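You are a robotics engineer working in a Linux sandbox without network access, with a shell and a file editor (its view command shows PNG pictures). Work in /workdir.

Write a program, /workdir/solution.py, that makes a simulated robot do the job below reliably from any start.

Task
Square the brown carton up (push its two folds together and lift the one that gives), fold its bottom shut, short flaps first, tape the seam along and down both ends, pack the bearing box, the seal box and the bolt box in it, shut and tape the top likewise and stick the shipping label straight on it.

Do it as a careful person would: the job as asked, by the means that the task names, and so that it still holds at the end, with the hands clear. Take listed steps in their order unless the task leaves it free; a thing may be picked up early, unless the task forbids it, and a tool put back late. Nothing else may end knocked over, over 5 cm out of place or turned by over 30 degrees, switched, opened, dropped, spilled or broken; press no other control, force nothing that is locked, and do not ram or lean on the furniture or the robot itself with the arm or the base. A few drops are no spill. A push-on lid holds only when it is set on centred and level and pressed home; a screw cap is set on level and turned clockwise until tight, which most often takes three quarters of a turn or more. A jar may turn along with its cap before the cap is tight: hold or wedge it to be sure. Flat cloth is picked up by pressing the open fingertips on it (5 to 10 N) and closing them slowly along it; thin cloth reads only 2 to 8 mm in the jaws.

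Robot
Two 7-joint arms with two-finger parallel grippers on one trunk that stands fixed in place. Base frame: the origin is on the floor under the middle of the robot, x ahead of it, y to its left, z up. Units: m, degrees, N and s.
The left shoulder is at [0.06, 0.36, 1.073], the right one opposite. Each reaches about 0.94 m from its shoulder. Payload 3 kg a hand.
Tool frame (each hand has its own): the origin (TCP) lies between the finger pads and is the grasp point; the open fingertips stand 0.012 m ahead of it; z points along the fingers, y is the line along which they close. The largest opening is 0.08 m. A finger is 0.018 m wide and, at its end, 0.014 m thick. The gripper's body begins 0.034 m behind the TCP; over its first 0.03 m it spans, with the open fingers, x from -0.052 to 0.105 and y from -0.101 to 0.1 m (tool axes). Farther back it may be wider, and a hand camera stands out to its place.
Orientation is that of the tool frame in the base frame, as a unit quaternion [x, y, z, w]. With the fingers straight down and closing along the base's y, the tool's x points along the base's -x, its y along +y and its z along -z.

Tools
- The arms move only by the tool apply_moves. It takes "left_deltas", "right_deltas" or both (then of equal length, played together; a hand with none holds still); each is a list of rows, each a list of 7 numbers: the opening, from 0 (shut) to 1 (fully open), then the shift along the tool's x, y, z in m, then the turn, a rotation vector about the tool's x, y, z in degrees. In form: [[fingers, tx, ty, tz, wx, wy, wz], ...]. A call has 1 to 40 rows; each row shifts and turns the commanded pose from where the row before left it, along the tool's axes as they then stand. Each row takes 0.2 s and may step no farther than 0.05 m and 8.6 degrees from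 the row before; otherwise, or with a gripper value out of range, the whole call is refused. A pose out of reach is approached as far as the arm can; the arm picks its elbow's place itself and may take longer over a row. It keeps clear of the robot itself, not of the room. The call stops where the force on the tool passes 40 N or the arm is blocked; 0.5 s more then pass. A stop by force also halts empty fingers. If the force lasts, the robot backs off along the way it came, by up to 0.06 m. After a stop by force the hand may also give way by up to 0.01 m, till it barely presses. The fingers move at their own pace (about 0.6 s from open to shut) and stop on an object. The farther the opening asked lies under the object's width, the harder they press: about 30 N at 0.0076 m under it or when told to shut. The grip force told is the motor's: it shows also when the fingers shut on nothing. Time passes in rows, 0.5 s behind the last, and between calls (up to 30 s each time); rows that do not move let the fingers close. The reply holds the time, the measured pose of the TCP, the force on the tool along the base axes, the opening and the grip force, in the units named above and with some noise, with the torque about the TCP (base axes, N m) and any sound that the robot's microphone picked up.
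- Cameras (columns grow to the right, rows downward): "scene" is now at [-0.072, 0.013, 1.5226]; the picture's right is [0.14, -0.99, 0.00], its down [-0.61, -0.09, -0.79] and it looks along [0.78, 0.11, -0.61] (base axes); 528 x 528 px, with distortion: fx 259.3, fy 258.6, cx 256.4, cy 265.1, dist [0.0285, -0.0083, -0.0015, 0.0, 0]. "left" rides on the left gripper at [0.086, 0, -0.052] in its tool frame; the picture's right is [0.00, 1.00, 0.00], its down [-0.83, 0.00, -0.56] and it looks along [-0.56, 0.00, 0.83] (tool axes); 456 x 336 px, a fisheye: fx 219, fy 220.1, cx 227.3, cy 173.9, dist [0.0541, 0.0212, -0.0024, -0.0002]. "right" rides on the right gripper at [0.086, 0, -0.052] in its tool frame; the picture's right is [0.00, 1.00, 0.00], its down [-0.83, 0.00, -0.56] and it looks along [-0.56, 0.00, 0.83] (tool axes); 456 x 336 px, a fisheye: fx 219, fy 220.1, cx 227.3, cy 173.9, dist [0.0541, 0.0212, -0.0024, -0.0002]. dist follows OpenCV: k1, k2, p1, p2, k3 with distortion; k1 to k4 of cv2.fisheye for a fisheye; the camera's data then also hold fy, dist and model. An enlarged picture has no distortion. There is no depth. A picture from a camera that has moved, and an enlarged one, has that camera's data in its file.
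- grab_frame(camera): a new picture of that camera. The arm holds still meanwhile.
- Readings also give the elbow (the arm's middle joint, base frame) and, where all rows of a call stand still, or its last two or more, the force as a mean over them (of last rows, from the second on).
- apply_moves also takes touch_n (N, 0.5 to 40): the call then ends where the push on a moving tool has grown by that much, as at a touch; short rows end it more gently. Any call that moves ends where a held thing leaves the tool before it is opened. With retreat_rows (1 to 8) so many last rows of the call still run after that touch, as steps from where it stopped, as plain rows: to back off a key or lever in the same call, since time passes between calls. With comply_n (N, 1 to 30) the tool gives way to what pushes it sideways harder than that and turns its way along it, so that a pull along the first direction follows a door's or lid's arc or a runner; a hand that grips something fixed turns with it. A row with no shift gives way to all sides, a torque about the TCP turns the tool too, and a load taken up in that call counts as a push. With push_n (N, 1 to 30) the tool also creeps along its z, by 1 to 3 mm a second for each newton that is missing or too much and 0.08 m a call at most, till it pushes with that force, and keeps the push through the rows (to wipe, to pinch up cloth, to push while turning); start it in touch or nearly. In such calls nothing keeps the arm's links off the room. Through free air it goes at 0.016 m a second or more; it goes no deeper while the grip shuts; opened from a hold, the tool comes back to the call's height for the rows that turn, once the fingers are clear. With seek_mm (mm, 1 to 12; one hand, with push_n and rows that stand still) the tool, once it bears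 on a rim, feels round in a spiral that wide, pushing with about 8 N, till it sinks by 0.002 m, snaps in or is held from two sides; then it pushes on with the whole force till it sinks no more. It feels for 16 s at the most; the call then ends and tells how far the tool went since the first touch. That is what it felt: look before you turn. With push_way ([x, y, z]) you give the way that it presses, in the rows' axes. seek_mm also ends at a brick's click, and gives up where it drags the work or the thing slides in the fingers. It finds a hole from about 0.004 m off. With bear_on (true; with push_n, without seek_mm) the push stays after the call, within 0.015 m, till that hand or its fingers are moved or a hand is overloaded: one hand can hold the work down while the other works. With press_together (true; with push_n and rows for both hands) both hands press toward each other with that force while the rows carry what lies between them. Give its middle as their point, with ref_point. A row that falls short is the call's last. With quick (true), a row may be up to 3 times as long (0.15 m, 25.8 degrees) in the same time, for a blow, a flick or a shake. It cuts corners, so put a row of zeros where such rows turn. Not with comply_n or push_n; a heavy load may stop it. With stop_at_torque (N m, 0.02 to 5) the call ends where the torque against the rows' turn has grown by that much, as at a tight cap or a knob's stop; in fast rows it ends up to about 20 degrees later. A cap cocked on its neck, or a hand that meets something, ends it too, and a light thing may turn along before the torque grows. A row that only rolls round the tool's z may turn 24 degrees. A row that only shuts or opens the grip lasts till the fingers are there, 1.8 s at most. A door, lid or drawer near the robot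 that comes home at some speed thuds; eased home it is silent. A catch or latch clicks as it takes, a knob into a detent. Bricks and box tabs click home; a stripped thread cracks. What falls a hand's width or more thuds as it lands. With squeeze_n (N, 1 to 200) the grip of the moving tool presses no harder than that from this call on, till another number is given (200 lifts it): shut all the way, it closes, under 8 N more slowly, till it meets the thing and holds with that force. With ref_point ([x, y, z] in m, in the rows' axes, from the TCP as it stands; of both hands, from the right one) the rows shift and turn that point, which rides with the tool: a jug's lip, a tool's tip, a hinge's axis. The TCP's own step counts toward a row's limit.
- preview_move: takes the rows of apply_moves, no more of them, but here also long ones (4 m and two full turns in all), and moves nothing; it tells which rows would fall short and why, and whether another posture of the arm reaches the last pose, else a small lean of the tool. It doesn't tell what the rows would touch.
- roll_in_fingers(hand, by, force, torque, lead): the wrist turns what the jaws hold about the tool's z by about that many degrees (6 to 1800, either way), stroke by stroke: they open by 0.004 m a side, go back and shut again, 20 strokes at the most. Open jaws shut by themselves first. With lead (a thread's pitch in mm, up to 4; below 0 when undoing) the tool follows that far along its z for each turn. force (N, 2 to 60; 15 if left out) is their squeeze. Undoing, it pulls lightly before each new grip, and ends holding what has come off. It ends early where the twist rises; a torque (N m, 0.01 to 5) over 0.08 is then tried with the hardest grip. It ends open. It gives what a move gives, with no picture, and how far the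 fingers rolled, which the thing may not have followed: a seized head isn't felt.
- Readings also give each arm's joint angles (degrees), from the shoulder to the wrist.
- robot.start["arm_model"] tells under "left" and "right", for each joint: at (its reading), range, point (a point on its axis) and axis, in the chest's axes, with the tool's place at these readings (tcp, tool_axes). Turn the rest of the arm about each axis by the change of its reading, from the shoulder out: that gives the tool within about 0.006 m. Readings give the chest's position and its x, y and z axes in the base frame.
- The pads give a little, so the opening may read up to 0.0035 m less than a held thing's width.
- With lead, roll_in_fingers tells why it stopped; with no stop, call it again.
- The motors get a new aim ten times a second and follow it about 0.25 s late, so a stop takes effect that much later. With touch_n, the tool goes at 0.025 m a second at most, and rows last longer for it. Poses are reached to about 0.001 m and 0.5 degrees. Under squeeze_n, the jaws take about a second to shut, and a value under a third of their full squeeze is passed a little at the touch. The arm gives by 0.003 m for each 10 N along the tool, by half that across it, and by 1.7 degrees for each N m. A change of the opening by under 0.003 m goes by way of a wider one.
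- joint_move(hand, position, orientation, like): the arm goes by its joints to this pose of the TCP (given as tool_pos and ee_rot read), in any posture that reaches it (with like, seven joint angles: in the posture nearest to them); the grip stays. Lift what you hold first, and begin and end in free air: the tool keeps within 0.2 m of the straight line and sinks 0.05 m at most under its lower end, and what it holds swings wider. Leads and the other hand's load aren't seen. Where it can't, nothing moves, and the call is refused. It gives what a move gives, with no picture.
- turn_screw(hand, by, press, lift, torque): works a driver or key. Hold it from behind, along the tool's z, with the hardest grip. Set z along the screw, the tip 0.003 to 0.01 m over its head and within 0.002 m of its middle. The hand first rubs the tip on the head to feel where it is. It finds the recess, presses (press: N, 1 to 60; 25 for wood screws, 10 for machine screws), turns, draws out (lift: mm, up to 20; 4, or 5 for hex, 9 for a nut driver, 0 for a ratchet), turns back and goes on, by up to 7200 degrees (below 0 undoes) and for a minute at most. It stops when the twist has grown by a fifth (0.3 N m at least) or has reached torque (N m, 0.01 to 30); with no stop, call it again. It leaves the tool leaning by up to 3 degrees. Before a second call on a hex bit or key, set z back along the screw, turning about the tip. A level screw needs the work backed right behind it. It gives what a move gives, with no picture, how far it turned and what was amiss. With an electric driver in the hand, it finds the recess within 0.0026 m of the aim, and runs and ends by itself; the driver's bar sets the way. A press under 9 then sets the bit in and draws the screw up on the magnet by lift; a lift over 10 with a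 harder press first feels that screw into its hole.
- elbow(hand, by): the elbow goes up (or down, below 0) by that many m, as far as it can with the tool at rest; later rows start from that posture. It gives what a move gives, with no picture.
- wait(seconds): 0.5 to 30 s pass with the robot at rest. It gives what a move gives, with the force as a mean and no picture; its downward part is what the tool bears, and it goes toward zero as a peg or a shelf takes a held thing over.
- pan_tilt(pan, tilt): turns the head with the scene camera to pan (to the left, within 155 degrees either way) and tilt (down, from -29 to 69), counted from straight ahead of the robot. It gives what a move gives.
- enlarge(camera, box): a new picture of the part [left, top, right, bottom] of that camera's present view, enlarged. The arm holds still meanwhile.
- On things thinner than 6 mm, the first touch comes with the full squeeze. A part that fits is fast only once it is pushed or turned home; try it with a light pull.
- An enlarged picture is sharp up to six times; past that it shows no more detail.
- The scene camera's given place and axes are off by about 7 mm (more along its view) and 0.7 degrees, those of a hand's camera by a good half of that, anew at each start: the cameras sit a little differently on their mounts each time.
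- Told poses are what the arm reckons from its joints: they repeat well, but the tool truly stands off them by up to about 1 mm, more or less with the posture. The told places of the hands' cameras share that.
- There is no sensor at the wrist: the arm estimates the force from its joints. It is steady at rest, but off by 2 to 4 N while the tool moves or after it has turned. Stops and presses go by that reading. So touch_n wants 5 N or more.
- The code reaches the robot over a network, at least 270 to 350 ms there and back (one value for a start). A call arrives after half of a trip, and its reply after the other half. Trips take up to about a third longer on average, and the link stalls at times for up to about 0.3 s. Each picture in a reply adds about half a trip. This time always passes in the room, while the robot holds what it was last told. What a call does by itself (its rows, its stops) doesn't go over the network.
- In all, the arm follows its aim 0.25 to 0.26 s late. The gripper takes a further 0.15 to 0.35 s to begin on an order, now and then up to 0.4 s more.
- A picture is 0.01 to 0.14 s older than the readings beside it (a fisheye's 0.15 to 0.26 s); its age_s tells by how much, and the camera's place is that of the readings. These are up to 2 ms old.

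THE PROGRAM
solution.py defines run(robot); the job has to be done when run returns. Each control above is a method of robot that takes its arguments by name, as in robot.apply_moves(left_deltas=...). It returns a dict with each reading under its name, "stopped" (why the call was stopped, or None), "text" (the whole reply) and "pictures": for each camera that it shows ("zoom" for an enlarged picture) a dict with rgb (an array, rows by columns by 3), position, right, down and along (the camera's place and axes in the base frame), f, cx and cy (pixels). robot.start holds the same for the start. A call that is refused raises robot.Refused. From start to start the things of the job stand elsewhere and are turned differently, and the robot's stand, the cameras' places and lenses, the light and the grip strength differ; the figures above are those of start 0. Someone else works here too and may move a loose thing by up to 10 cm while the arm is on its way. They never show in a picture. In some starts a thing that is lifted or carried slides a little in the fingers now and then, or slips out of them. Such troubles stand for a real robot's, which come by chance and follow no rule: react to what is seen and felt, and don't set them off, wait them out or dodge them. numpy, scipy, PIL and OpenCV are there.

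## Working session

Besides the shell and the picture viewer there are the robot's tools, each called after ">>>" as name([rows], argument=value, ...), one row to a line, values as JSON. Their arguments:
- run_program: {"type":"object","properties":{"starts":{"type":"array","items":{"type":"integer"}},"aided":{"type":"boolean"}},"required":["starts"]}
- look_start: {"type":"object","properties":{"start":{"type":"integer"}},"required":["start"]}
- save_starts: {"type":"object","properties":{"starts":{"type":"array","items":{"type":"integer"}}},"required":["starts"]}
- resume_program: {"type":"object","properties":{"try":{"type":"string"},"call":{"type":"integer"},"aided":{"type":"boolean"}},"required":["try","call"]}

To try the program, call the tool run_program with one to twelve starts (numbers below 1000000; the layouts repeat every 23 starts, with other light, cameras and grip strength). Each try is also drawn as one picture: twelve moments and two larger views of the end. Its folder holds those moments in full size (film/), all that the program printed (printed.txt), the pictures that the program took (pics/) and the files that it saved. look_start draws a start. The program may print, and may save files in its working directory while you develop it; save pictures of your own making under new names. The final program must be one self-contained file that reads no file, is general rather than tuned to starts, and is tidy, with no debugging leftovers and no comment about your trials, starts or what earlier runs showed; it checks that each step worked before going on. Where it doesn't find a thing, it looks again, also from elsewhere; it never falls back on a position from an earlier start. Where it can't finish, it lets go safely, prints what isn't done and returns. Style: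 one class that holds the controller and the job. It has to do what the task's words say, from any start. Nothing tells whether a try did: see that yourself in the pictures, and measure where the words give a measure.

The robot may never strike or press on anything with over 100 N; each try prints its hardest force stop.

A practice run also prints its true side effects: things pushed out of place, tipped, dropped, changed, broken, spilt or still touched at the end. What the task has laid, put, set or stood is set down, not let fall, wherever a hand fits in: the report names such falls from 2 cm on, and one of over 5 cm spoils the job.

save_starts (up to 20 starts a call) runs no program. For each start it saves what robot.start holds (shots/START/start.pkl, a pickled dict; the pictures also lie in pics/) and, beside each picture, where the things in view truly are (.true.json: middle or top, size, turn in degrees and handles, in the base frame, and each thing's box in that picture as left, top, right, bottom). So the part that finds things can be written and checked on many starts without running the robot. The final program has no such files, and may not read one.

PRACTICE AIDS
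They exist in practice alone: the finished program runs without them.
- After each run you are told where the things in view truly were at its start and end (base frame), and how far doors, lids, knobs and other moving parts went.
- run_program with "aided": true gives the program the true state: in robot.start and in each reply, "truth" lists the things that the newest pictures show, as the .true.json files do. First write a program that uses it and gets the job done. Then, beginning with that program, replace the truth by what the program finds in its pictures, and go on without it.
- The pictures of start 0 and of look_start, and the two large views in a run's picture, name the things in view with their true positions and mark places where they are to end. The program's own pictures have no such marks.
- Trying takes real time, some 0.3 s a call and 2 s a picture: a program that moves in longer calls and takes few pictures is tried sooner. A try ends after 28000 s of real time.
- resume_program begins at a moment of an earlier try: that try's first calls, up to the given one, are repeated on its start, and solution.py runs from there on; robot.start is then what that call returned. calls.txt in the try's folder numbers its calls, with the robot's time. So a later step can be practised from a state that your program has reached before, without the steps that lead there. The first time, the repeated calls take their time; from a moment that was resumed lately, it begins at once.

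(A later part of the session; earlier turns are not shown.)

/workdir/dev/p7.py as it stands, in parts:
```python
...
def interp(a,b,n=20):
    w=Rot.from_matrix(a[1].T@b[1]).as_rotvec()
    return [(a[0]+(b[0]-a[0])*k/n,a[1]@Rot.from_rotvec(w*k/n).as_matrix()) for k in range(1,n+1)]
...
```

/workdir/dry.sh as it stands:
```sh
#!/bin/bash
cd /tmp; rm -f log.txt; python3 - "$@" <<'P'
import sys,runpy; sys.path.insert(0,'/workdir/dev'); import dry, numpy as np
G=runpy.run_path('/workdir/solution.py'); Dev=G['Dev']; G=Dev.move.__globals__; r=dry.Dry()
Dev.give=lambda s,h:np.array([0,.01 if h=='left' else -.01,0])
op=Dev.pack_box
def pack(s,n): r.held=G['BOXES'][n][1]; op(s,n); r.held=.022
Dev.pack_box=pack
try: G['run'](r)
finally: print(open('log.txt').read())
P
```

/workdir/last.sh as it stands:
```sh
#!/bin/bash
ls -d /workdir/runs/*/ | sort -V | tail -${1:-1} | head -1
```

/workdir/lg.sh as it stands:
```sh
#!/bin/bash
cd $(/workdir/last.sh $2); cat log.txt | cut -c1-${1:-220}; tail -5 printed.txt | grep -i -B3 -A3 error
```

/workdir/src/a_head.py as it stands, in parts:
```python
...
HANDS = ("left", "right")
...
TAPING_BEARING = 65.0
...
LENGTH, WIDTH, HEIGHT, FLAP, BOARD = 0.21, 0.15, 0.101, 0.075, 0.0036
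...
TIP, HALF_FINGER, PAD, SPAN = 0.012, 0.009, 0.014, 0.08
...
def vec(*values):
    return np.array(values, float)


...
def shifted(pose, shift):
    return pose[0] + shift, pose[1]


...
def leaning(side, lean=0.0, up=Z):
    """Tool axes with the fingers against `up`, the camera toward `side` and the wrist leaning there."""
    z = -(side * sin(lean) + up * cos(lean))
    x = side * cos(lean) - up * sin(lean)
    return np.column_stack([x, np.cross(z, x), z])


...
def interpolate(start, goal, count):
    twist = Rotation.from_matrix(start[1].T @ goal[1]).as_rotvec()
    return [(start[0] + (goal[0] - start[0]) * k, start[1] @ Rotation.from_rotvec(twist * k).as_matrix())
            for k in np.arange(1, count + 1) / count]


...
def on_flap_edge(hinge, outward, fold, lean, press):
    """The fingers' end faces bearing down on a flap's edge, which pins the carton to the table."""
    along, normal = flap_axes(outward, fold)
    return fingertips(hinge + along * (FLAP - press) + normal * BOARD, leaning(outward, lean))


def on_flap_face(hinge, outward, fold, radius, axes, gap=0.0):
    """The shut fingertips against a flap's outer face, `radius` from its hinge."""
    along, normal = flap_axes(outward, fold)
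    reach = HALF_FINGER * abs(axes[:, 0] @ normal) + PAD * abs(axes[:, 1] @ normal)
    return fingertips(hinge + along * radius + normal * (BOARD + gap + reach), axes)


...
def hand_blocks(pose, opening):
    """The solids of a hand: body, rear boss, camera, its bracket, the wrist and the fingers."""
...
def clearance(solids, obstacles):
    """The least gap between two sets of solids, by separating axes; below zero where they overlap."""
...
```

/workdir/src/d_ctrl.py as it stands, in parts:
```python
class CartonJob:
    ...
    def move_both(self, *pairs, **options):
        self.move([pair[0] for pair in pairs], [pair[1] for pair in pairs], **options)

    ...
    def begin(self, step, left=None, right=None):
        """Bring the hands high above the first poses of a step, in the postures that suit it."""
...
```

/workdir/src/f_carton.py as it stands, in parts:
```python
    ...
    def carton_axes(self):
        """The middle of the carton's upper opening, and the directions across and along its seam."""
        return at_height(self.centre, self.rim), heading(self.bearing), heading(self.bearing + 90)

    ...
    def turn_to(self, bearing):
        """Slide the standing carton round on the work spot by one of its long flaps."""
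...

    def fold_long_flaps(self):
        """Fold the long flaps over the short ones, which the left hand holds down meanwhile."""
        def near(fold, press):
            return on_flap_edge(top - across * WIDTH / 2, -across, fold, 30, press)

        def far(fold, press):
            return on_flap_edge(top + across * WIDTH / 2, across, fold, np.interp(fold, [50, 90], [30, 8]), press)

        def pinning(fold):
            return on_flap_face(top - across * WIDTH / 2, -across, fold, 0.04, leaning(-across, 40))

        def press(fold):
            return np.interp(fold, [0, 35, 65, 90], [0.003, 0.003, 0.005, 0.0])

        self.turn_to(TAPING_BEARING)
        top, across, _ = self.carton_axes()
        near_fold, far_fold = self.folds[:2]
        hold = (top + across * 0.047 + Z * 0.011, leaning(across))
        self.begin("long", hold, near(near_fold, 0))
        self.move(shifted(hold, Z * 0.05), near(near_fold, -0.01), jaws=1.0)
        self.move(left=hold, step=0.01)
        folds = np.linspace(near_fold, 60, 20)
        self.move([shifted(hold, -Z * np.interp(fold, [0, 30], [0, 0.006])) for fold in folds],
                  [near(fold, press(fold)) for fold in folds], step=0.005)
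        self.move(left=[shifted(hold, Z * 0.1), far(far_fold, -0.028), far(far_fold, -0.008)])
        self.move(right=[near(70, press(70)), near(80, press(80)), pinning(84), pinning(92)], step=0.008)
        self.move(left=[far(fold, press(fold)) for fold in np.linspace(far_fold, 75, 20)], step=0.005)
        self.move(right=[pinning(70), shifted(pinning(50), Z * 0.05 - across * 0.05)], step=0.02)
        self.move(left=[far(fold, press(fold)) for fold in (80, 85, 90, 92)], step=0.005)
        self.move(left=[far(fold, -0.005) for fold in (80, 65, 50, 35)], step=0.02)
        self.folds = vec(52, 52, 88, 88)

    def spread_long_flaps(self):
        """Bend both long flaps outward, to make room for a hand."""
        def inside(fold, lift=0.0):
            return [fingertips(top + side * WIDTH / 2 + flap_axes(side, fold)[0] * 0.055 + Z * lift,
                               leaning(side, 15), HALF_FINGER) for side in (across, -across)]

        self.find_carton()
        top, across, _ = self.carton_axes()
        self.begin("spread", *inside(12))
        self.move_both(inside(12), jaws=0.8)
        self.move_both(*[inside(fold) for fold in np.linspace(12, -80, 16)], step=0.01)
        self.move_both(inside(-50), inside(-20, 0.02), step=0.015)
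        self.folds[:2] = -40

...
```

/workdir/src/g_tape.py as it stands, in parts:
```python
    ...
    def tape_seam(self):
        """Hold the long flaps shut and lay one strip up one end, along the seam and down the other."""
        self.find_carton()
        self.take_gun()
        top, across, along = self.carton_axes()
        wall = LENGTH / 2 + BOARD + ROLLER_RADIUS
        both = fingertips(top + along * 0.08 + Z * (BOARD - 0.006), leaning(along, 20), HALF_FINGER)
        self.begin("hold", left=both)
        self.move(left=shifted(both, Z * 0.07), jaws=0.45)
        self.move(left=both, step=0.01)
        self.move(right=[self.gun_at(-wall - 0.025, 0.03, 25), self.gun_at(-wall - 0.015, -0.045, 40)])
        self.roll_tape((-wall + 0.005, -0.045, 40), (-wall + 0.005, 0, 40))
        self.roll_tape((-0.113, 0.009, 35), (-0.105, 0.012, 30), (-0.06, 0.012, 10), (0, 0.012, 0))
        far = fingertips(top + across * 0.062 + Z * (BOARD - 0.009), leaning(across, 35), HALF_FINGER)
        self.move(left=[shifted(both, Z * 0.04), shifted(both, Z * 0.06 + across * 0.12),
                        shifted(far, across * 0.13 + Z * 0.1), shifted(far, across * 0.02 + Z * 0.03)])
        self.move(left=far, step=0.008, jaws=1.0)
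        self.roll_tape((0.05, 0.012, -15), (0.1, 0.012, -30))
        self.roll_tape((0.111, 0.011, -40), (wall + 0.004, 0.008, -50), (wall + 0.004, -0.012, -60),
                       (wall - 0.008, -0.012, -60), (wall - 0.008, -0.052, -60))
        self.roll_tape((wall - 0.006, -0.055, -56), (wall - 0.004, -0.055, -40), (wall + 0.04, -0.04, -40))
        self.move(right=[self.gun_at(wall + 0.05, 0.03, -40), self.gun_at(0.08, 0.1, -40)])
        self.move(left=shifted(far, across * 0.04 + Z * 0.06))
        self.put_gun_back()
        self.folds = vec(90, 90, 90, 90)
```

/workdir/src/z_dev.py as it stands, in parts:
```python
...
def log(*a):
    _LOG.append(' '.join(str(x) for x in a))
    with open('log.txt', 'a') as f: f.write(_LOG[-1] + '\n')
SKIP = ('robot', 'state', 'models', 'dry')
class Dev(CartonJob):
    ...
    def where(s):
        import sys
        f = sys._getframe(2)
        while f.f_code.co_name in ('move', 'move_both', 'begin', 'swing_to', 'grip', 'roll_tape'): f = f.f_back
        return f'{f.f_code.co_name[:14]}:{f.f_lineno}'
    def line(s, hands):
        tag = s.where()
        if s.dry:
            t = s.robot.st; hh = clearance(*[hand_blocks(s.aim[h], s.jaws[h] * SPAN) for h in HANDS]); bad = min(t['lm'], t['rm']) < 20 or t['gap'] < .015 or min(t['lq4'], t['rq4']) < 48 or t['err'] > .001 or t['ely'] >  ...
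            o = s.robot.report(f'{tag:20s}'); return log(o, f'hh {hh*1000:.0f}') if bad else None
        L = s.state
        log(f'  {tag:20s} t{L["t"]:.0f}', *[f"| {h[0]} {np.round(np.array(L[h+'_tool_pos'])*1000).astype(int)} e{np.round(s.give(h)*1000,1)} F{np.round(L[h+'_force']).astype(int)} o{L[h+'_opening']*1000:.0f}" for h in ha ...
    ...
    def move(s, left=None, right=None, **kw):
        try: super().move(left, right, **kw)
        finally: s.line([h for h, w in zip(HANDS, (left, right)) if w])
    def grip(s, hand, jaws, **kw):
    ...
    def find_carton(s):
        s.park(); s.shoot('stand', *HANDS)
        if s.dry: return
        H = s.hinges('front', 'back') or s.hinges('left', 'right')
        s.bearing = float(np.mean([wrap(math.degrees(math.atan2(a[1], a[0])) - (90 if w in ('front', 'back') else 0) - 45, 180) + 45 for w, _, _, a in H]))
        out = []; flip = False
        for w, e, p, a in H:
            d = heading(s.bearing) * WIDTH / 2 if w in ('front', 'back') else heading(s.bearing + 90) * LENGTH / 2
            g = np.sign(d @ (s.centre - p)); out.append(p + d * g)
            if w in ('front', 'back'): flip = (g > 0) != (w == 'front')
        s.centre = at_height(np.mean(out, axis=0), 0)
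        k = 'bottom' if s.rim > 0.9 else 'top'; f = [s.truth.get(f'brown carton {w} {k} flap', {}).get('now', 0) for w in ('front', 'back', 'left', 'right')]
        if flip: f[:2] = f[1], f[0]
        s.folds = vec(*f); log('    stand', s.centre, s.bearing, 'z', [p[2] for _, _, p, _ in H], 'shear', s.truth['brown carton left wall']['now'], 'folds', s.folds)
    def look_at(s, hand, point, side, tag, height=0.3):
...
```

```bash
cd /workdir; python3 - <<'P'
s=open('src/f_carton.py').read()
old=s[s.index("    def fold_long_flaps(self):"):s.index("    def spread_long_flaps")]
new='''    def fold_long_flaps(self):
        """Fold the long flaps over the short ones, which the left hand holds down meanwhile."""
        def pushing(side, fold, press=0.003):
            hinge, lean = top + side * WIDTH / 2, np.interp(fold, [20, 45], [30, 38])
            if fold < 48:
                return on_flap_edge(hinge, side, fold, lean, press)
            return on_flap_face(hinge, side, fold, np.interp(fold, [48, 85], [0.066, 0.045]), leaning(side, lean))

        self.turn_to(TAPING_BEARING)
        top, across, _ = self.carton_axes()
        near, far = self.folds[:2]
        hold = (top + across * 0.047 + Z * 0.011, leaning(across))
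        self.begin("long", hold, pushing(-across, near, -0.01))
        self.move(shifted(hold, Z * 0.05), pushing(-across, near, -0.01), jaws=1.0)
        self.move(left=hold, step=0.01)
        folds = np.linspace(near, 92, 28)
        self.move([shifted(hold, -Z * np.interp(fold, [0, 30], [0, 0.006])) for fold in folds],
                  [pushing(-across, fold) for fold in folds], step=0.005)
        self.move(left=[shifted(hold, Z * 0.1), pushing(across, far, -0.028), pushing(across, far, -0.008)])
        self.move(left=[pushing(across, fold) for fold in np.linspace(far, 92, 28)], step=0.005)
        self.move_both(*[[pushing(side, fold, -0.02) for side in (across, -across)] for fold in (80, 65, 50, 35)],
                       step=0.02)
        self.folds = vec(52, 52, 88, 88)

'''
open('src/f_carton.py','w').write(s.replace(old,new))
s=open('src/z_dev.py').read()
s=s.replace("[p[2] for _, _, p, _ in H]","vec(*[p[2] for _, _, p, _ in H])")
s=s.replace("""        try: super().move(left, right, **kw)
""","""        s.before = dict(s.aim)
        if left and right or (left or right) and not s.parked:
            ways = {h: [s.aim[h]] + (w if isinstance(w, list) else [w]) if w else None for h, w in zip(HANDS, (left, right))}
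            n = max(len(w) for w in ways.values() if w); ways = {h: w or [s.aim[h]] * n for h, w in ways.items()}
            hh = min(clearance(hand_blocks(a, s.jaws['left'] * SPAN), hand_blocks(b, s.jaws['right'] * SPAN)) for i in range(n - 1) for a, b in zip(*[interpolate(ways[h][i], ways[h][i + 1], 4) for h in HANDS])) if s.dry else 1
            if hh < 0.025: log(f'      HANDS {s.where2()} {hh*1000:.0f}')
        try: super().move(left, right, **kw)
""").replace("    def line(s, hands):","    def where2(s): return s.where()\n    def line(s, hands):").replace("('move', 'move_both',","('move', 'where2', 'move_both',").replace("'models', 'dry')","'models', 'dry', 'before')")
open('src/z_dev.py','w').write(s)
P
./build.py;  ./dry.sh | grep -E "HANDS|long_flap|FAIL|rror" | cut -c1-170; ./build.py --from 48 5 --to 8 --nosave
```

```text
      HANDS fold_short_fla:538 25
      HANDS fold_short_fla:540 25
      HANDS fold_long_flap:559 18
fold_long_flap:559   marg L55(j2) R48(j4) q4 80/120 q6 61/20 ely 0.27 gap 12 err 0 | [12,44,27,81,-21,61,-73] [1,21,24,121,57,20,-95] hh 19
      HANDS fold_long_flap:561 19
fold_long_flap:561   marg L57(j2) R53(j6) q4 74/121 q6 64/20 ely 0.34 gap 9 err 0 | [-6,42,39,79,5,66,-92] [1,21,24,121,57,20,-95] hh 148
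      HANDS fold_long_flap:563 23
      HANDS park:388 23
      HANDS tape_seam:655 17
      HANDS tape_seam:657 4
      HANDS fold_short_fla:538 25
      HANDS fold_short_fla:540 25
      HANDS fold_long_flap:559 18
fold_long_flap:559   marg L49(j2) R46(j6) q4 81/118 q6 54/13 ely 0.26 gap 12 err 0 | [13,50,25,81,-23,54,-72] [-2,32,28,118,64,13,-106] hh 19
      HANDS fold_long_flap:561 19
fold_long_flap:561   marg L51(j2) R46(j6) q4 79/118 q6 57/13 ely 0.34 gap 9 err 0 | [-7,48,40,82,2,59,-93] [-2,32,28,118,64,13,-106] hh 148
      HANDS fold_long_flap:563 23
      HANDS park:388 23
      HANDS tape_seam:655 17
      HANDS tape_seam:657 4
resume 048_start9 call ['61', '161.1', 's', 'apply_moves']
```

```bash
cd /workdir; python3 - <<'P'
s=open('src/g_tape.py').read()
s=s.replace("""        self.move(left=[shifted(both, Z * 0.04), shifted(both, Z * 0.06 + across * 0.12),
""","""        self.move(left=[shifted(both, Z * 0.025 + along * 0.02), shifted(both, Z * 0.05 + along * 0.03 + across * 0.12),
""")
open('src/g_tape.py','w').write(s)
P
./build.py;  ./dry.sh | grep -E "HANDS tape|FAIL|rror" | cut -c1-170; ./build.py --from 48 5 --nosave
```

```text
      HANDS tape_seam:655 17
      HANDS tape_seam:657 20
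      HANDS tape_seam:655 17
      HANDS tape_seam:657 20
resume 048_start9 call ['61', '161.1', 's', 'apply_moves']
```

>>> resume_program(try="048_start9", call=61, aided=true)

```text
start 9: the program ran to its end; ended at 393 s after 92 calls; force stops 1, the hardest at 40 N; side effects: pk carton front top is still touched; pk carton back top is still touched; picture: runs/049_start9/film.png
truly, at the start (base frame, m): bearing box middle [0.65, 0.34, 0.752], turned -93.0 degrees; brown carton inside top [0.685, 0.06, 0.818], turned -90.0 degrees; seal box middle [0.66, 0.24, 0.75], turned -86.0 degrees; bolt box middle [0.91, 0.175, 0.757], turned -93.0 degrees; shipping label middle [0.815, 0.335, 0.815], turned -90.0 degrees; brown carton back bottom flap middle [0.641, -0.09, 0.751], turned to 0.0 degrees (shut 90.0, open 0.0); brown carton right bottom flap middle [0.645, -0.12, 0.744], turned to -0.0 degrees (shut 90.0, open 0.0); brown carton front bottom flap middle [0.641, 0.06, 0.742], turned to 0.0 degrees (shut 90.0, open 0.0); brown carton left bottom flap middle [0.645, 0.09, 0.748], turned to 0.0 degrees (shut 90.0, open 0.0); brown carton back wall middle [0.73, -0.09, 0.751], turned to 178.0 degrees (shut 90.0, open 0.0); brown carton left wall middle [0.73, 0.09, 0.748], turned to 2.0 degrees (shut 90.0, open 0.0); brown carton back top flap middle [0.819, -0.09, 0.751], turned to 0.0 degrees (shut 90.0, open 0.0); brown carton front top flap middle [0.819, 0.06, 0.742], turned to 0.0 degrees (shut 90.0, open 0.0); brown carton left top flap middle [0.815, 0.09, 0.748], turned to 0.0 degrees (shut 90.0, open 0.0); blue tape gun middle [0.754, -0.356, 0.769], turned 10.0 degrees
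truly, at the end (base frame, m): brown carton middle [0.658, -0.106, 0.792], turned 180.0 degrees; bearing box middle [0.65, 0.34, 0.752], turned -93.0 degrees; seal box middle [0.66, 0.24, 0.75], turned -86.0 degrees; bolt box middle [0.91, 0.175, 0.757], turned -93.0 degrees; shipping label middle [0.815, 0.335, 0.815], turned -90.0 degrees; brown carton back top flap middle [0.659, 0.032, 0.904], turned to -0.5 degrees (shut 90.0, open 0.0); brown carton front top flap middle [0.658, -0.114, 0.88], turned to 9.3 degrees (shut 90.0, open 0.0); brown carton back wall middle [0.659, 0.045, 0.816], turned to 90.2 degrees (shut 90.0, open 0.0); brown carton right top flap middle [0.552, -0.044, 0.888], turned to 0.0 degrees (shut 90.0, open 0.0); brown carton left top flap middle [0.765, -0.044, 0.888], turned to 0.2 degrees (shut 90.0, open 0.0); brown carton right wall middle [0.552, -0.03, 0.804], turned to 89.8 degrees (shut 90.0, open 0.0); brown carton left wall middle [0.765, -0.031, 0.804], turned to 89.8 degrees (shut 90.0, open 0.0); brown carton back bottom flap middle [0.659, 0.017, 0.754], turned to 80.3 degrees (shut 90.0, open 0.0); brown carton left bottom flap middle [0.727, -0.023, 0.757], turned to 89.1 degrees (shut 90.0, open 0.0); blue tape gun middle [0.755, -0.355, 0.769], turned 10.0 degrees; label feeder middle [0.841, 0.335, 0.777], turned -90.0 degrees
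truly, parts that move: brown carton back bottom flap turns from 90 (shut) to 0 (open) degrees: 0 at the start, -0.2 to 90.3 on the way, 80.3 at the end; brown carton right bottom flap turns from 90 (shut) to 0 (open) degrees: -0 at the start, -0 to 94.4 on the way, 89.1 at the end; brown carton front bottom flap turns from 90 (shut) to 0 (open) degrees: 0 at the start, -0.1 to 90.3 on the way, 80.9 at the end; brown carton left bottom flap turns from 90 (shut) to 0 (open) degrees: 0 at the start, 0 to 111.6 on the way, 89.1 at the end; brown carton back wall turns from 90 (shut) to 0 (open) degrees: 178 at the start, 45 to 178 on the way, 90.2 at the end; brown carton left wall turns from 90 (shut) to 0 (open) degrees: 2 at the start, 2 to 135 on the way, 89.8 at the end; brown carton back top flap turns from 90 (shut) to 0 (open) degrees: 0 at the start, -1.3 to 3.3 on the way, -0.5 at the end; brown carton front top flap turns from 90 (shut) to 0 (open) degrees: 0 at the start, -0.6 to 9.3 on the way, 9.3 at the end
```

```bash
cd /workdir; ./lg.sh 190 | grep -v park | tail -n +12
```

```text
  fold_long_flap:556   t195 | l [683 -21 978] e[ 0.  -0.2  0. ] F[-2  7  4] o80 | r [ 627 -139 1012] e[0.3 0.2 0. ] F[0 0 6] o80 w87.2[-0.1,0.1,66.5,65.8]
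  fold_long_flap:557   t197 | l [683 -20 929] e[-0.2  0.1  1.1] F[-3  6  7] o80 w87.5[-0.1,-0.2,88.8,89.0]
  fold_long_flap:559   t205 | l [682 -22 923] e[-0.8 -0.9  1.7] F[-4  6  8] o80 | r [647 -96 936] e[0.4 0.6 2.7] F[ 2  2 13] o80 w87.4[86.6,-0.2,95.0,94.4]
  fold_long_flap:561   t208 | l [ 699   13 1010] e[-0.7 -0.1  0.6] F[-4  6  6] o80 w87.5[87.2,-0.2,89.6,89.4]
  fold_long_flap:562   t215 | l [678 -32 936] e[-0.5 -2.1  2.6] F[-5  4 13] o80 w87.4[87.2,86.7,89.6,89.6]
  fold_long_flap:563   t217 | l [ 677  -36 1005] e[ 0.5 -0.  -0.9] F[-4  6  5] o80 | r [ 650  -92 1006] e[ 0.1 -1.3 -0.3] F[0 1 5] o80 w87.6[50.6,42.9,88.7,88.5]
== 6 taping the bottom t=216.6
    stand [ 0.6615 -0.068   0.    ] 64.46256560936368 z [0.816 0.917 0.816 0.917] shear 87.6 folds [50.6 42.9 88.7 88.5]
  look_at:905          jm right [ 5 26 -6 86  3 81 -2]
    gun [[0.665, -0.389, 0.769]] 10.0 0
    plan right [-31  29  34  97 -18  60  -1] margin 15 cpu 0.2
  take_gun:618         jm right [-32  29  36  96 -19  61   0]
  take_gun:619         t231 | r [ 724 -379  829] e[-0.5 -0.1 -0.3] F[-1  1  0] o64 w87.6[50.6,42.9,88.7,88.5]
  take_gun:620         t232 | r [ 724 -378  769] e[-0.1  0.1  0.2] F[-2  1  2] o64 w87.6[50.6,42.9,88.7,88.5]
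  take_gun:621         t234 | r [ 724 -379  769] e[-0.2 -0.2  0. ] F[-1  1  1] o22 w87.6[50.6,42.9,88.7,88.5]
  take_gun:623         t237 | r [ 724 -379  869] e[ 0.4 -0.1  0.1] F[-1  1 -3] o22 w87.6[50.6,42.9,88.7,88.5]
  take_gun:624         t245 | r [ 741 -240 1080] e[0.7 0.1 0.5] F[-7 -1 -3] o22 w87.6[50.6,42.9,88.7,88.5]
    gun in hand: handle [ 0.0595 -0.0012 -0.0007] centre [-0.0336  0.0167  0.0002]
  tape_seam:650        jm left [ 16  10  23 107 -12  44  19]
  tape_seam:651        t250 | l [593 -36 999] e[ 0.1 -0.1  0.6] F[-2  4  1] o36 w87.6[50.6,42.9,88.7,88.5]
  tape_seam:652        t252 | l [594 -36 934] e[ 0.7 -0.7  5.4] F[-3  5 14] o36 w87.5[89.0,90.0,89.7,89.7]
  tape_seam:653        t255 | r [ 908 -185  984] e[-0.3  0.8  0.2] F[-7  0 -3] o22 w87.5[89.7,90.0,89.7,89.7]
  tape_seam:654        t258 | r [ 891 -179 1029] e[ 0.9 -1.5 -0.3] F[-1 -3 -5] o22 w87.5[89.7,90.0,89.7,89.7]
  tape_seam:655        t270 | r [ 692  -82 1105] e[0.8 0.  1.6] F[-7 -1  6] o22 w87.4[90.3,90.3,90.0,90.0]
  tape_seam:657        t275 | l [697   6 956] e[0.4 0.9 0.4] F[-3  7  6] o36 w88.1[90.3,85.1,90.0,90.0]
  tape_seam:659        t277 | l [690 -12 934] e[2.  1.  7.6] F[-1  8 17] o80 w88.3[90.3,90.3,90.0,90.0]
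  tape_seam:660        t286 | r [ 519    1 1098] e[1.1 0.3 1.2] F[-6 -2  7] o22 w88.3[90.3,90.3,90.0,90.0]
  tape_seam:661        t295 | r [437  40 980] e[-0.7  1.1 -0.5] F[-11   1   2] o22 w92.3[53.3,90.3,90.0,90.0]
  tape_seam:663        t300 | r [ 439   38 1032] e[ 1.1 -0.4  0.3] F[-8  0  0] o22 w92.4[53.0,90.2,89.9,89.9]
  tape_seam:664        t302 | r [ 511    4 1172] e[ 0.9 -0.2  0.1] F[-6 -1  0] o22 w92.4[53.0,90.3,89.9,89.9]
  tape_seam:665        t303 | l [705  24 986] e[ 0.1  0.  -0.4] F[-2  6  4] o80 w91.9[52.7,52.9,88.6,88.6]
  put_gun_back:631     t315 | r [ 725 -378  789] e[ 0.8  0.6 -0.2] F[-1  0 -3] o22 w91.9[52.7,52.9,88.6,88.6]
  put_gun_back:632     t316 | r [ 725 -378  771] e[0.6 0.7 0. ] F[-2  1 -2] o22 w91.9[52.7,52.9,88.6,88.6]
  put_gun_back:633     t318 | r [ 725 -378  771] e[ 0.6  0.6 -0.1] F[-1  1  1] o56 w91.9[52.7,52.9,88.6,88.6]
  put_gun_back:634     t320 | r [ 725 -378  968] e[ 0.6  0.8 -0.5] F[0 1 3] o56 w91.9[52.7,52.9,88.6,88.6]
== 7 turning the carton upright t=319.7
    stand [ 0.6725 -0.055   0.    ] 65.22485943116808 z [0.816 0.917 0.816 0.917] shear 91.9 folds [52.7 52.9 88.6 88.6]
  turn_upright:492     jm left [  39   32  -46   84   70   90 -140]
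  turn_upright:492     jm right [  48  -12  -40  135   56   26 -113]
  turn_upright:492     t336 | l [ 723   58 1106] e[-0.4  0.9 -0.4] F[-2  6  5] o80 | r [ 620 -166 1106] e[ 0.1  0.4 -0.2] F[1 1 6] o80 w91.9[52.7,52.9,88.6,88.6]
  turn_upright:493     t339 | l [720  48 869] e[ 0.1 -0.8  1.2] F[-3  7  5] o64 | r [ 624 -158  868] e[ 0.1 -0.4  0. ] F[0 0 6] o64 w91.9[52.7,52.9,88.6,88.6]
  turn_upright:494     t343 | l [659  51 868] e[-0.4 -0.4 -0.3] F[-3  6  5] o64 | r [ 660 -171  868] e[0.2 0.3 0.4] F[1 0 9] o64 w89.9[51.9,51.9,87.1,87.1]
  turn_upright:499     t347 | l [661  52 868] e[-0.4  0.4  0.5] F[-1  3  3] o64 | r [ 660 -172  868] e[-1.2 -0.2  0.3] F[-5 -2  9] o64 w89.9[51.9,51.9,87.1,87.1]
  tip:467              t348 | l [663  34 867] e[ 1.4  5.2 -0. ] F[-1 15  4] o64 | r [ 662 -153  868] e[ 0.3 -4.9  0.4] F[ -5 -12   8] o64 w90.1[51.7,51.7,87.2,87.2]
  tip:470              t353 | l [658  33 861] e[-0.4  4.8  0.5] F[-2 15  6] o64 | r [ 658 -153  861] e[-0.7 -4.9  0.3] F[ 2 -7  6] o64 w89.9[51.5,51.5,87.1,87.1]
  tip:474              t355 | l [659  33 852] e[0.3 4.8 1.3] F[-3 15  9] o64 | r [ 658 -153  851] e[-0.4 -5.   0.8] F[ 0 -6  8] o64 w89.9[51.4,51.4,87.1,87.1]
  tip:475              t356 | l [658  51 851] e[-0.7 -0.3  0.4] F[-4  3  5] o64 | r [ 657 -171  852] e[-1.3  0.1  1.2] F[3 2 7] o64 w89.9[51.4,51.4,87.1,87.1]
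  turn_upright:499     t362 | l [662  51 851] e[-0.2 -0.3  1.1] F[0 2 3] o64 | r [ 661 -171  851] e[-0.3  0.2  0.9] F[-4 -2  9] o64 w89.9[51.4,51.4,87.1,87.1]
  tip:467              t363 | l [663  33 851] e[0.9 4.6 0.9] F[-1 13  4] o64 | r [ 663 -154  850] e[ 1.6 -5.1  0.6] F[ -2 -12  10] o64 w90.0[51.2,51.1,87.1,87.1]
  tip:470              t368 | l [659  33 806] e[0.  4.8 0.8] F[-3 14  7] o64 | r [ 659 -154  807] e[ 0.2 -5.2  1.5] F[-1 -9 10] o64 w89.9[77.5,77.5,88.9,88.9]
  tip:474              t370 | l [659  33 797] e[0.4 4.7 1.2] F[-2 14  8] o64 | r [ 659 -154  797] e[ 0.3 -5.1  1.5] F[ 2 -6 10] o64 w90.0[84.9,84.9,89.4,89.4]
  tip:475              t371 | l [658  51 796] e[-0.4 -0.6  0.8] F[-2  6  6] o64 | r [ 659 -171  796] e[-0.1  0.2  0.6] F[2 1 6] o64 w89.9[53.6,59.3,87.7,87.7]
== 8 spreading the top flaps t=371.2
    stand [ 0.656  -0.0555  0.    ] 90.0 z [0.895 0.794 0.877 0.777] shear 89.9 folds [1.  0.6 0.2 0. ]
  spread_long_fl:575   jm left [ 17  17   4 103  16  56 -78]
  spread_long_fl:575   jm right [ -5  13  16 110  13  56 -86]
  spread_long_fl:575   t389 | l [ 656    2 1034] e[-0.1 -0.1  0.5] F[-4  7  4] o80 | r [ 656 -113 1034] e[0.2 0.3 0.5] F[-1  0  5] o80 w89.9[1.0,0.6,0.2,0.0]
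      TEXT ['stopped in row 4 (right hand): the force on the tool passed its limit at 40 N (the readings are from after the stop); the commanded pose is now the measured one']
  spread_long_fl:576   t391 | l [655   2 912] e[0. 0. 0.] F[-2  7  4] o64 | r [ 659 -112  931] e[0. 0. 0.] F[ 3  0 11] o64 w89.8[9.3,-0.5,0.2,0.0]
FAILED stopped in row 4 (right hand): the force on the tool passed its limit at 40 N (the readings are from after the stop); the commanded pose is now the measured one {'left': array([ 22,  
```

```bash
cd /workdir; for r in 033 037; do echo == $r; sed -n '/^def run/,$p' runs/${r}_*/solution.py | cut -c1-260; cut -c1-200 runs/${r}_*/log.txt | head -48; done
```

```text
== 033
def run(robot):
    b=B(robot); c=A(0.679,-0.061,0.866); psi=62; h=hv(psi); t=np.cross(Z,h); zt=0.9165; real=type(robot).__name__!='Dry'
    hz=A(c[0],c[1],zt); b.arms()
    if real: b.cmd['left']=(b.cmd['left'][0]-A(-0.0008,-0.003,0.0082),b.cmd['left'][1]); b.cmd['right']=(b.cmd['right'][0]+Z*0.002,b.cmd['right'][1])
    b.g['right']=0
    Rh=lean_R(t,20); p,_=tip_pose(hz+t*0.08+Z*(TH-0.006),Rh,(0.009,0))
    b.go(left=b.pose('left')[0]+Z*0.07,v=0.02); b.go(left=(p+Z*0.06,Rh),gl=0.45); b.go(left=p,v=0.01); chk(b,'long held')
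    G=lambda s,z,f:gun_pose(hz+t*s+Z*z,-Z,-h,f)
    b.go(right=G(-0.135,-0.045,40)); chk(b,'near wall')
    for k in A([-0.121,-0.045,40],[-0.117,-0.045,40],[-0.117,-0.02,40],[-0.117,0.0,40],[-0.113,0.009,35],[-0.105,0.012,30],[-0.06,0.012,10],[0,0.012,0]):
        b.go(right=G(*k),v=0.005,w=3); chk(b,str(k))
    if real:
        b.scene_zoom(c+Z*0.05-t*0.08,45)
     l q[ 14  26  24 112 -29  25  32] el[0.2531 0.2771 1.323 ] r q[-24  80  60  52  44  45 106] el[ 0.3799 -0.4248  1.0881]
long held t 231.5 | l p[ 0.6117 -0.0278  0.9334] e[-0.5 -2.3  4.9] F[ 1.1  2.7 12.3] o0.0357 | r p[ 0.9227 -0.2034  0.9814] e[ 0.1 -0.3 -2.7] F[-5.3 -0.8 -4.6] o0.022
    walls 89.8 89.8 bot LRFB [90.0, 90.0, 90.3, 89.1] top [0.0, None, 0.7, 0.5] [[0.639, -0.145, 0.866], -25.0, 90]
near wall t 232.6 | l p[ 0.6118 -0.0278  0.9332] e[-0.4 -2.3  4.7] F[-0.2  4.3 12.7] o0.0357 | r p[ 0.9199 -0.1901  0.9818] e[ 0.1 -1.  -2.5] F[-6.6 -0.8 -4.4] o0.022
    walls 89.8 89.8 bot LRFB [90.0, 90.0, 90.3, 89.7] top [0.0, None, 0.7, 0.5] [[0.639, -0.145, 0.866], -25.0, 90]
[-0.121 -0.045 40.   ] t 234.1 | l p[ 0.6118 -0.0278  0.9332] e[-0.4 -2.3  4.7] F[-0.6  4.5 13.1] o0.0357 | r p[ 0.9076 -0.1828  0.9822] e[ 0.1 -0.3 -2.1] F[-7.4  1.4 -4.2] o0.022
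    walls 89.8 89.8 bot LRFB [90.0, 90.0, 90.3, 89.7] top [0.0, None, 0.7, 0.5] [[0.639, -0.145, 0.866], -25.0, 90]
   TEXT ['heard: rip']
     l q[ 11  26  24 112 -29  26  28] el[0.2569 0.2859 1.3221] r q[-28  77  63  64  48  37 100] el[ 0.374  -0.4449  1.107 ]
[-0.117 -0.045 40.   ] t 235.1 | l p[ 0.6116 -0.0279  0.9331] e[-0.6 -2.4  4.6] F[-1.1  4.9 13.3] o0.0357 | r p[ 0.9049 -0.1827  0.9831] e[ 1.  -2.1 -1.2] F[-0.7 -3.1 -3.8] o0.022
    walls 89.8 89.8 bot LRFB [90.0, 90.0, 90.3, 89.8] top [0.0, None, 0.7, 0.4] [[0.638, -0.145, 0.866], -25.0, 90]
   TEXT ['heard: rip']
     l q[ 11  26  24 112 -29  26  28] el[0.2569 0.2859 1.3221] r q[-29  76  65  65  46  36 103] el[ 0.3711 -0.4491  1.117 ]
[-0.117 -0.02  40.   ] t 237.0 | l p[ 0.6116 -0.0279  0.9331] e[-0.6 -2.4  4.6] F[-2.1  3.9 13.9] o0.0357 | r p[ 0.9051 -0.1827  1.0074] e[ 1.2 -2.1 -1.9] F[-3.5 -1.6 -5.3] o0.022
    walls 89.8 89.8 bot LRFB [90.0, 90.0, 90.3, 89.8] top [0.0, None, 0.7, 0.4] [[0.638, -0.145, 0.866], -25.0, 90]
   TEXT ['heard: rip']
     l q[ 11  26  24 112 -29  26  28] el[0.2569 0.2859 1.3221] r q[-30  74  65  66  47  36 105] el[ 0.3699 -0.4491  1.1269]
[-0.117  0.    40.   ] t 238.7 | l p[ 0.6116 -0.0279  0.9331] e[-0.6 -2.4  4.6] F[-1.9  3.6 14.4] o0.0357 | r p[ 0.9053 -0.1826  1.0268] e[ 1.4 -2.  -2.5] F[-4.  -1.5 -4.3] o0.022
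    walls 89.8 89.8 bot LRFB [90.0, 90.0, 90.3, 89.8] top [0.0, None, 0.7, 0.4] [[0.638, -0.145, 0.866], -25.0, 90]
   TEXT ['heard: rip']
     l q[ 11  26  24 112 -29  26  28] el[0.2569 0.2859 1.3221] r q[-32  72  68  71  48  32 100] el[ 0.362 -0.461  1.144]
[-0.113  0.009 35.   ] t 240.8 | l p[ 0.6117 -0.0279  0.9331] e[-0.5 -2.4  4.6] F[-1.5  3.6 14.1] o0.0357 | r p[ 0.8915 -0.1742  1.0478] e[ 0.2 -0.3 -2.1] F[-6.9 -0.5 -3.9] o0.022
    walls 89.8 89.8 bot LRFB [90.0, 90.0, 90.3, 89.8] top [0.0, None, 0.7, 0.4] [[0.638, -0.145, 0.866], -25.0, 90]
[-0.105  0.012 30.   ] t 242.7 | l p[ 0.6117 -0.0279  0.933 ] e[-0.5 -2.4  4.5] F[-0.9  3.7 13.6] o0.0357 | r p[ 0.8757 -0.1655  1.0627] e[ 1.5 -0.7 -0.9] F[-3.6 -1.1 -0.1] o0.022
    walls 89.8 89.8 bot LRFB [90.0, 90.0, 90.3, 90.3] top [0.0, None, 0.7, 0.4] [[0.638, -0.145, 0.866], -25.0, 90]
   TEXT ['heard: rip, rip']
     l q[ 11  26  24 112 -29  26  28] el[0.258  0.286  1.3219] r q[-46  70  85  99  55  13  65] el[ 0.3269 -0.5191  1.1728]
[-0.06   0.012 10.   ] t 247.7 | l p[ 0.6117 -0.0279  0.933 ] e[-0.5 -2.4  4.5] F[-1.1  4.8 12.1] o0.036 | r p[ 0.7888 -0.1197  1.0947] e[ 1.3 -1.  -0.4] F[-5.8 -0.8  3. ] o0.022
    walls 89.8 89.8 bot LRFB [90.0, 90.0, 90.3, 90.3] top [0.0, None, 0.7, 0.4] [[0.638, -0.145, 0.866], -25.0, 90]
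   TEXT ['heard: rip, rip, rip, rip']
     l q[ 11  26  24 112 -29  26  28] el[0.258  0.286  1.3219] r q[-50  82  97 114  54  -4  48] el[ 0.3233 -0.545   1.1298]
[0.    0.012 0.   ] t 252.4 | l p[ 0.6116 -0.0279  0.933 ] e[-0.6 -2.4  4.5] F[-1.6  4.9 11.3] o0.036 | r p[ 0.71   -0.0777  1.1044] e[ 1.9 -1.2  0.9] F[-6.4 -0.3  1.3] o0.022
    walls 89.8 89.8 bot LRFB [90.0, 90.0, 90.3, 90.3] top [0.0, None, 0.7, 0.4] [[0.638, -0.145, 0.866], -25.0, 90]
== 037
def run(robot):
    b=B(robot); c=A(0.679,-0.061,0.866); psi=62; h=hv(psi); t=np.cross(Z,h); zt=0.9165; real=type(robot).__name__!='Dry'
    hz=A(c[0],c[1],zt); b.arms()
    G=lambda s,z,f:gun_pose(hz+t*s+Z*(z-0.0035),-Z,-h,f)
    s0=0.105+0.0045
    b.cmd['right']=G(s0+0.002,0.0115,-40); b.cmd['right']=(b.cmd['right'][0]+A(0.001,-0.001,0.0035),b.cmd['right'][1]); b.g['right']=0
    G=lambda s,z,f:gun_pose(hz+t*s+Z*z,-Z,-h,f)
    p,R=tip_pose(A(0.669,-0.076,zt)+hv(64)*0.062+Z*(TH-0.006),lean_R(hv(64),35),(0.009,0)); b.cmd['left']=(p,R)
    b.go(left=p-Z*0.004); b.show('left')
    K=[[s0+0.016,0.008,-50],[s0+0.016,-0.012,-60]]+[[s0+d,-0.012,-60] for d in(0.012,0.010,0.008,0.006,0.004)]+[[s0+0.004,z,-60] for z in np.arange(-0.02,-0.081,-0.008)]
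    for k in A(*K,[s0+0.006,-0.055,-56],[s0+0.008,-0.055,-40],[s0+0.05,-0.04,-40]):
        b.go(right=G(*k),v=0.005,w=3); b.show(str(k))
    b.go(right=G(0.2,0.02,-22)); chk(b,'away')
    b.go(right=G(0.1,0.1,0)); b.go(right=G(-0.1,0.1,0));chk(b,'away')
    if real: b.scene_zoom(c+Z*0.03+t*0.08,45)
     l q[  0  50  34  76  11  61 -98] el[0.3461 0.3141 1.223 ] r q[-61  16  98 138 144  44 -29] el[ 0.1689 -0.3888  1.3791]
left t 280.1 | l p[ 0.6961 -0.02    0.9339] e[0.1 0.7 8.8] F[-2.7  9.4 19.1] o0.08 | r p[0.5045 0.0316 1.0835] e[-0.1  0.3  0.2] F[-7.8  0.2  1.7] o0.022
[  0.1255   0.008  -50.    ] t 283.0 | l p[ 0.6962 -0.0199  0.9339] e[0.2 0.8 8.8] F[-2.9  8.  19.3] o0.08 | r p[0.4687 0.0505 1.063 ] e[ 0.1 -0.4  0.7] F[-6.5 -0.8 -1.1] o0.022
[  0.1255  -0.012  -60.    ] t 285.9 | l p[ 0.6962 -0.0201  0.9339] e[0.2 0.6 8.8] F[-5.3  9.1 20.1] o0.0798 | r p[0.4482 0.0612 1.0215] e[-0.7 -0.1  0.9] F[-6.2 -0.2  0.2] o0.022
[  0.1215  -0.012  -60.    ] t 286.9 | l p[ 0.6962 -0.0202  0.9339] e[0.2 0.5 8.8] F[-5.6  9.5 21. ] o0.0798 | r p[0.4515 0.0601 1.0215] e[-1.   0.7  0.9] F[-8.  -1.3  0.8] o0.022
[  0.1195  -0.012  -60.    ] t 288.0 | l p[ 0.6963 -0.0205  0.9339] e[0.3 0.2 8.8] F[-4.9  8.6 20.3] o0.0798 | r p[0.4531 0.059  1.0216] e[-1.1  0.5  1. ] F[-8.1 -1.1  1.3] o0.022
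   TEXT ['heard: rip']
     l q[  0  50  34  76  11  61 -98] el[0.3468 0.3138 1.2221] r q[-59 -11 101 146 158  64 -37] el[ 0.09   -0.253   1.3799]
[  0.1175  -0.012  -60.    ] t 289.1 | l p[ 0.6966 -0.0205  0.9337] e[0.6 0.2 8.6] F[-4.2  8.2 20. ] o0.0798 | r p[0.4542 0.0582 1.0214] e[-1.8  0.6  0.8] F[-8.8  0.4  2.2] o0.022
[  0.1155  -0.012  -60.    ] t 290.2 | l p[ 0.6967 -0.0207  0.9337] e[0.7 0.  8.6] F[-4.1  8.7 20.6] o0.0798 | r p[0.456  0.057  1.0219] e[-1.8  0.4  1.3] F[-10.7   1.4   1.9] o0.022
   TEXT ['heard: rip']
     l q[  0  50  34  76  11  61 -98] el[0.3468 0.3138 1.2221] r q[-60 -12 101 146 158  64 -36] el[ 0.0899 -0.2502  1.3789]
[  0.1135  -0.012  -60.    ] t 291.3 | l p[ 0.6969 -0.0207  0.9337] e[0.9 0.  8.6] F[-2.7  8.  20.2] o0.0798 | r p[0.4574 0.0569 1.0211] e[-2.1  1.2  0.5] F[-11.    2.9   2.4] o0.0223
[  0.1135  -0.02   -60.    ] t 292.6 | l p[ 0.6969 -0.0207  0.9337] e[0.9 0.  8.6] F[-3.1  8.  20.5] o0.0798 | r p[0.4577 0.0567 1.0129] e[-1.8  1.   0.3] F[-11.4   1.8   1.7] o0.0223
[  0.1135  -0.028  -60.    ] t 293.9 | l p[ 0.697  -0.0206  0.9337] e[1.  0.1 8.6] F[-2.7  7.7 20.5] o0.0798 | r p[0.4574 0.0568 1.0051] e[-2.1  1.1  0.5] F[-11.6   0.8   0.6] o0.0223
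   TEXT ['heard: rip']
     l q[  0  50  34  76  11  61 -98] el[0.3468 0.3138 1.2221] r q[-66 -19 108 146 161  69 -33] el[ 0.0789 -0.211   1.3631]
[  0.1135  -0.036  -60.    ] t 295.2 | l p[ 0.697  -0.0206  0.9337] e[1.  0.1 8.6] F[-2.8  7.7 20.9] o0.0798 | r p[0.4571 0.0571 0.997 ] e[-2.4  1.4  0.4] F[-10.5   0.8   1.3] o0.0223
[  0.1135  -0.044  -60.    ] t 296.5 | l p[ 0.697  -0.0206  0.9337] e[1.  0.1 8.6] F[-3.1  8.2 20.8] o0.0798 | r p[0.457  0.0571 0.9894] e[-2.5  1.4  0.8] F[-9.6  0.6  2.4] o0.0223
[  0.1135  -0.052  -60.    ] t 297.8 | l p[ 0.697  -0.0206  0.9337] e[1.  0.1 8.6] F[-2.5  7.6 20.8] o0.0798 | r p[0.4572 0.0569 0.981 ] e[-2.3  1.2  0.4] F[-10.8   1.5   2.3] o0.0223
[  0.1135  -0.06   -60.    ] t 299.0 | l p[ 0.697  -0.0206  0.9337] e[1.  0.1 8.6] F[-2.4  8.5 21.7] o0.0798 | r p[0.4568 0.0568 0.9726] e[-2.7  1.1  0. ] F[-8.   1.3  2.5] o0.0223
[  0.1135  -0.068  -60.    ] t 300.3 | l p[ 0.6971 -0.0206  0.9337] e[1.1 0.1 8.6] F[-3.1  7.7 22.2] o0.0798 | r p[0.4573 0.057  0.9649] e[-2.2  1.3  0.3] F[-10.2   1.9   0.5] o0.0223
[  0.1135  -0.076  -60.    ] t 301.6 | l p[ 0.6971 -0.0206  0.9337] e[1.1 0.1 8.6] F[-2.7  8.2 22.5] o0.0798 | r p[0.4567 0.0572 0.9569] e[-2.8  1.5  0.3] F[-10.1   0.1   2.7] o0.0223
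[  0.1155  -0.055  -56.    ] t 303.9 | l p[ 0.6971 -0.0206  0.9337] e[1.1 0.1 8.6] F[-2.4  8.4 21.8] o0.0798 | r p[0.4638 0.0532 0.9873] e[-1.4  0.5  0.6] F[-7.  -1.5  1.5] o0.0223
   TEXT ['heard: snap']
     l q[  0  50  34  76  11  61 -98] el[0.3468 0.3138 1.2221] r q[-80 -13 115 143 152  67 -15] el[ 0.1151 -0.2449  1.3738]
[  0.1175  -0.055  -40.    ] t 306.8 | l p[ 0.6971 -0.0206  0.9337] e[1.1 0.1 8.6] F[-1.7  8.5 20.9] o0.0798 | r p[0.4972 0.0358 1.0167] e[-1.1  0.7 -0.1] F[-7.9  1.1  0. ] o0.0223
[  0.1595  -0.04   -40.    ] t 309.4 | l p[ 0.6971 -0.0206  0.9337] e[1.1 0.1 8.6] F[-2.4  8.1 21.4] o0.0798 | r p[0.4602 0.0552 1.0323] e[-1.   0.4  0.5] F[-6.2 -0.3 -1.3] o0.0223
away t 311.7 | l p[ 0.6971 -0.0201  0.9338] e[1.1 0.6 8.7] F[-2.1  5.5 20.4] o0.0798 | r p[0.4712 0.05   1.1109] e[-0.3  0.7 -0.2] F[-6.6 -0.7 -1.2] o0.022
    walls 89.8 None bot LRFB [89.8, None, 90.1, 90.1] top [0.0, None, 2.3, -0.6] [[0.636, -0.147, 0.866], -25.0, 90]
away t 315.6 | l p[ 0.697  -0.0201  0.9338] e[1.  0.6 8.7] F[-1.7  6.9 18.6] o0.0798 | r p[ 0.7968 -0.1226  1.1858] e[ 0.4  0.8 -5.7] F[-7.3 -1.4 -1.7] o0.022
    walls 89.8 None bot LRFB [89.8, None, 90.1, 90.1] top [0.0, None, 2.2, -0.6] [[0.636, -0.147, 0.866], -25.0, 90]
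```

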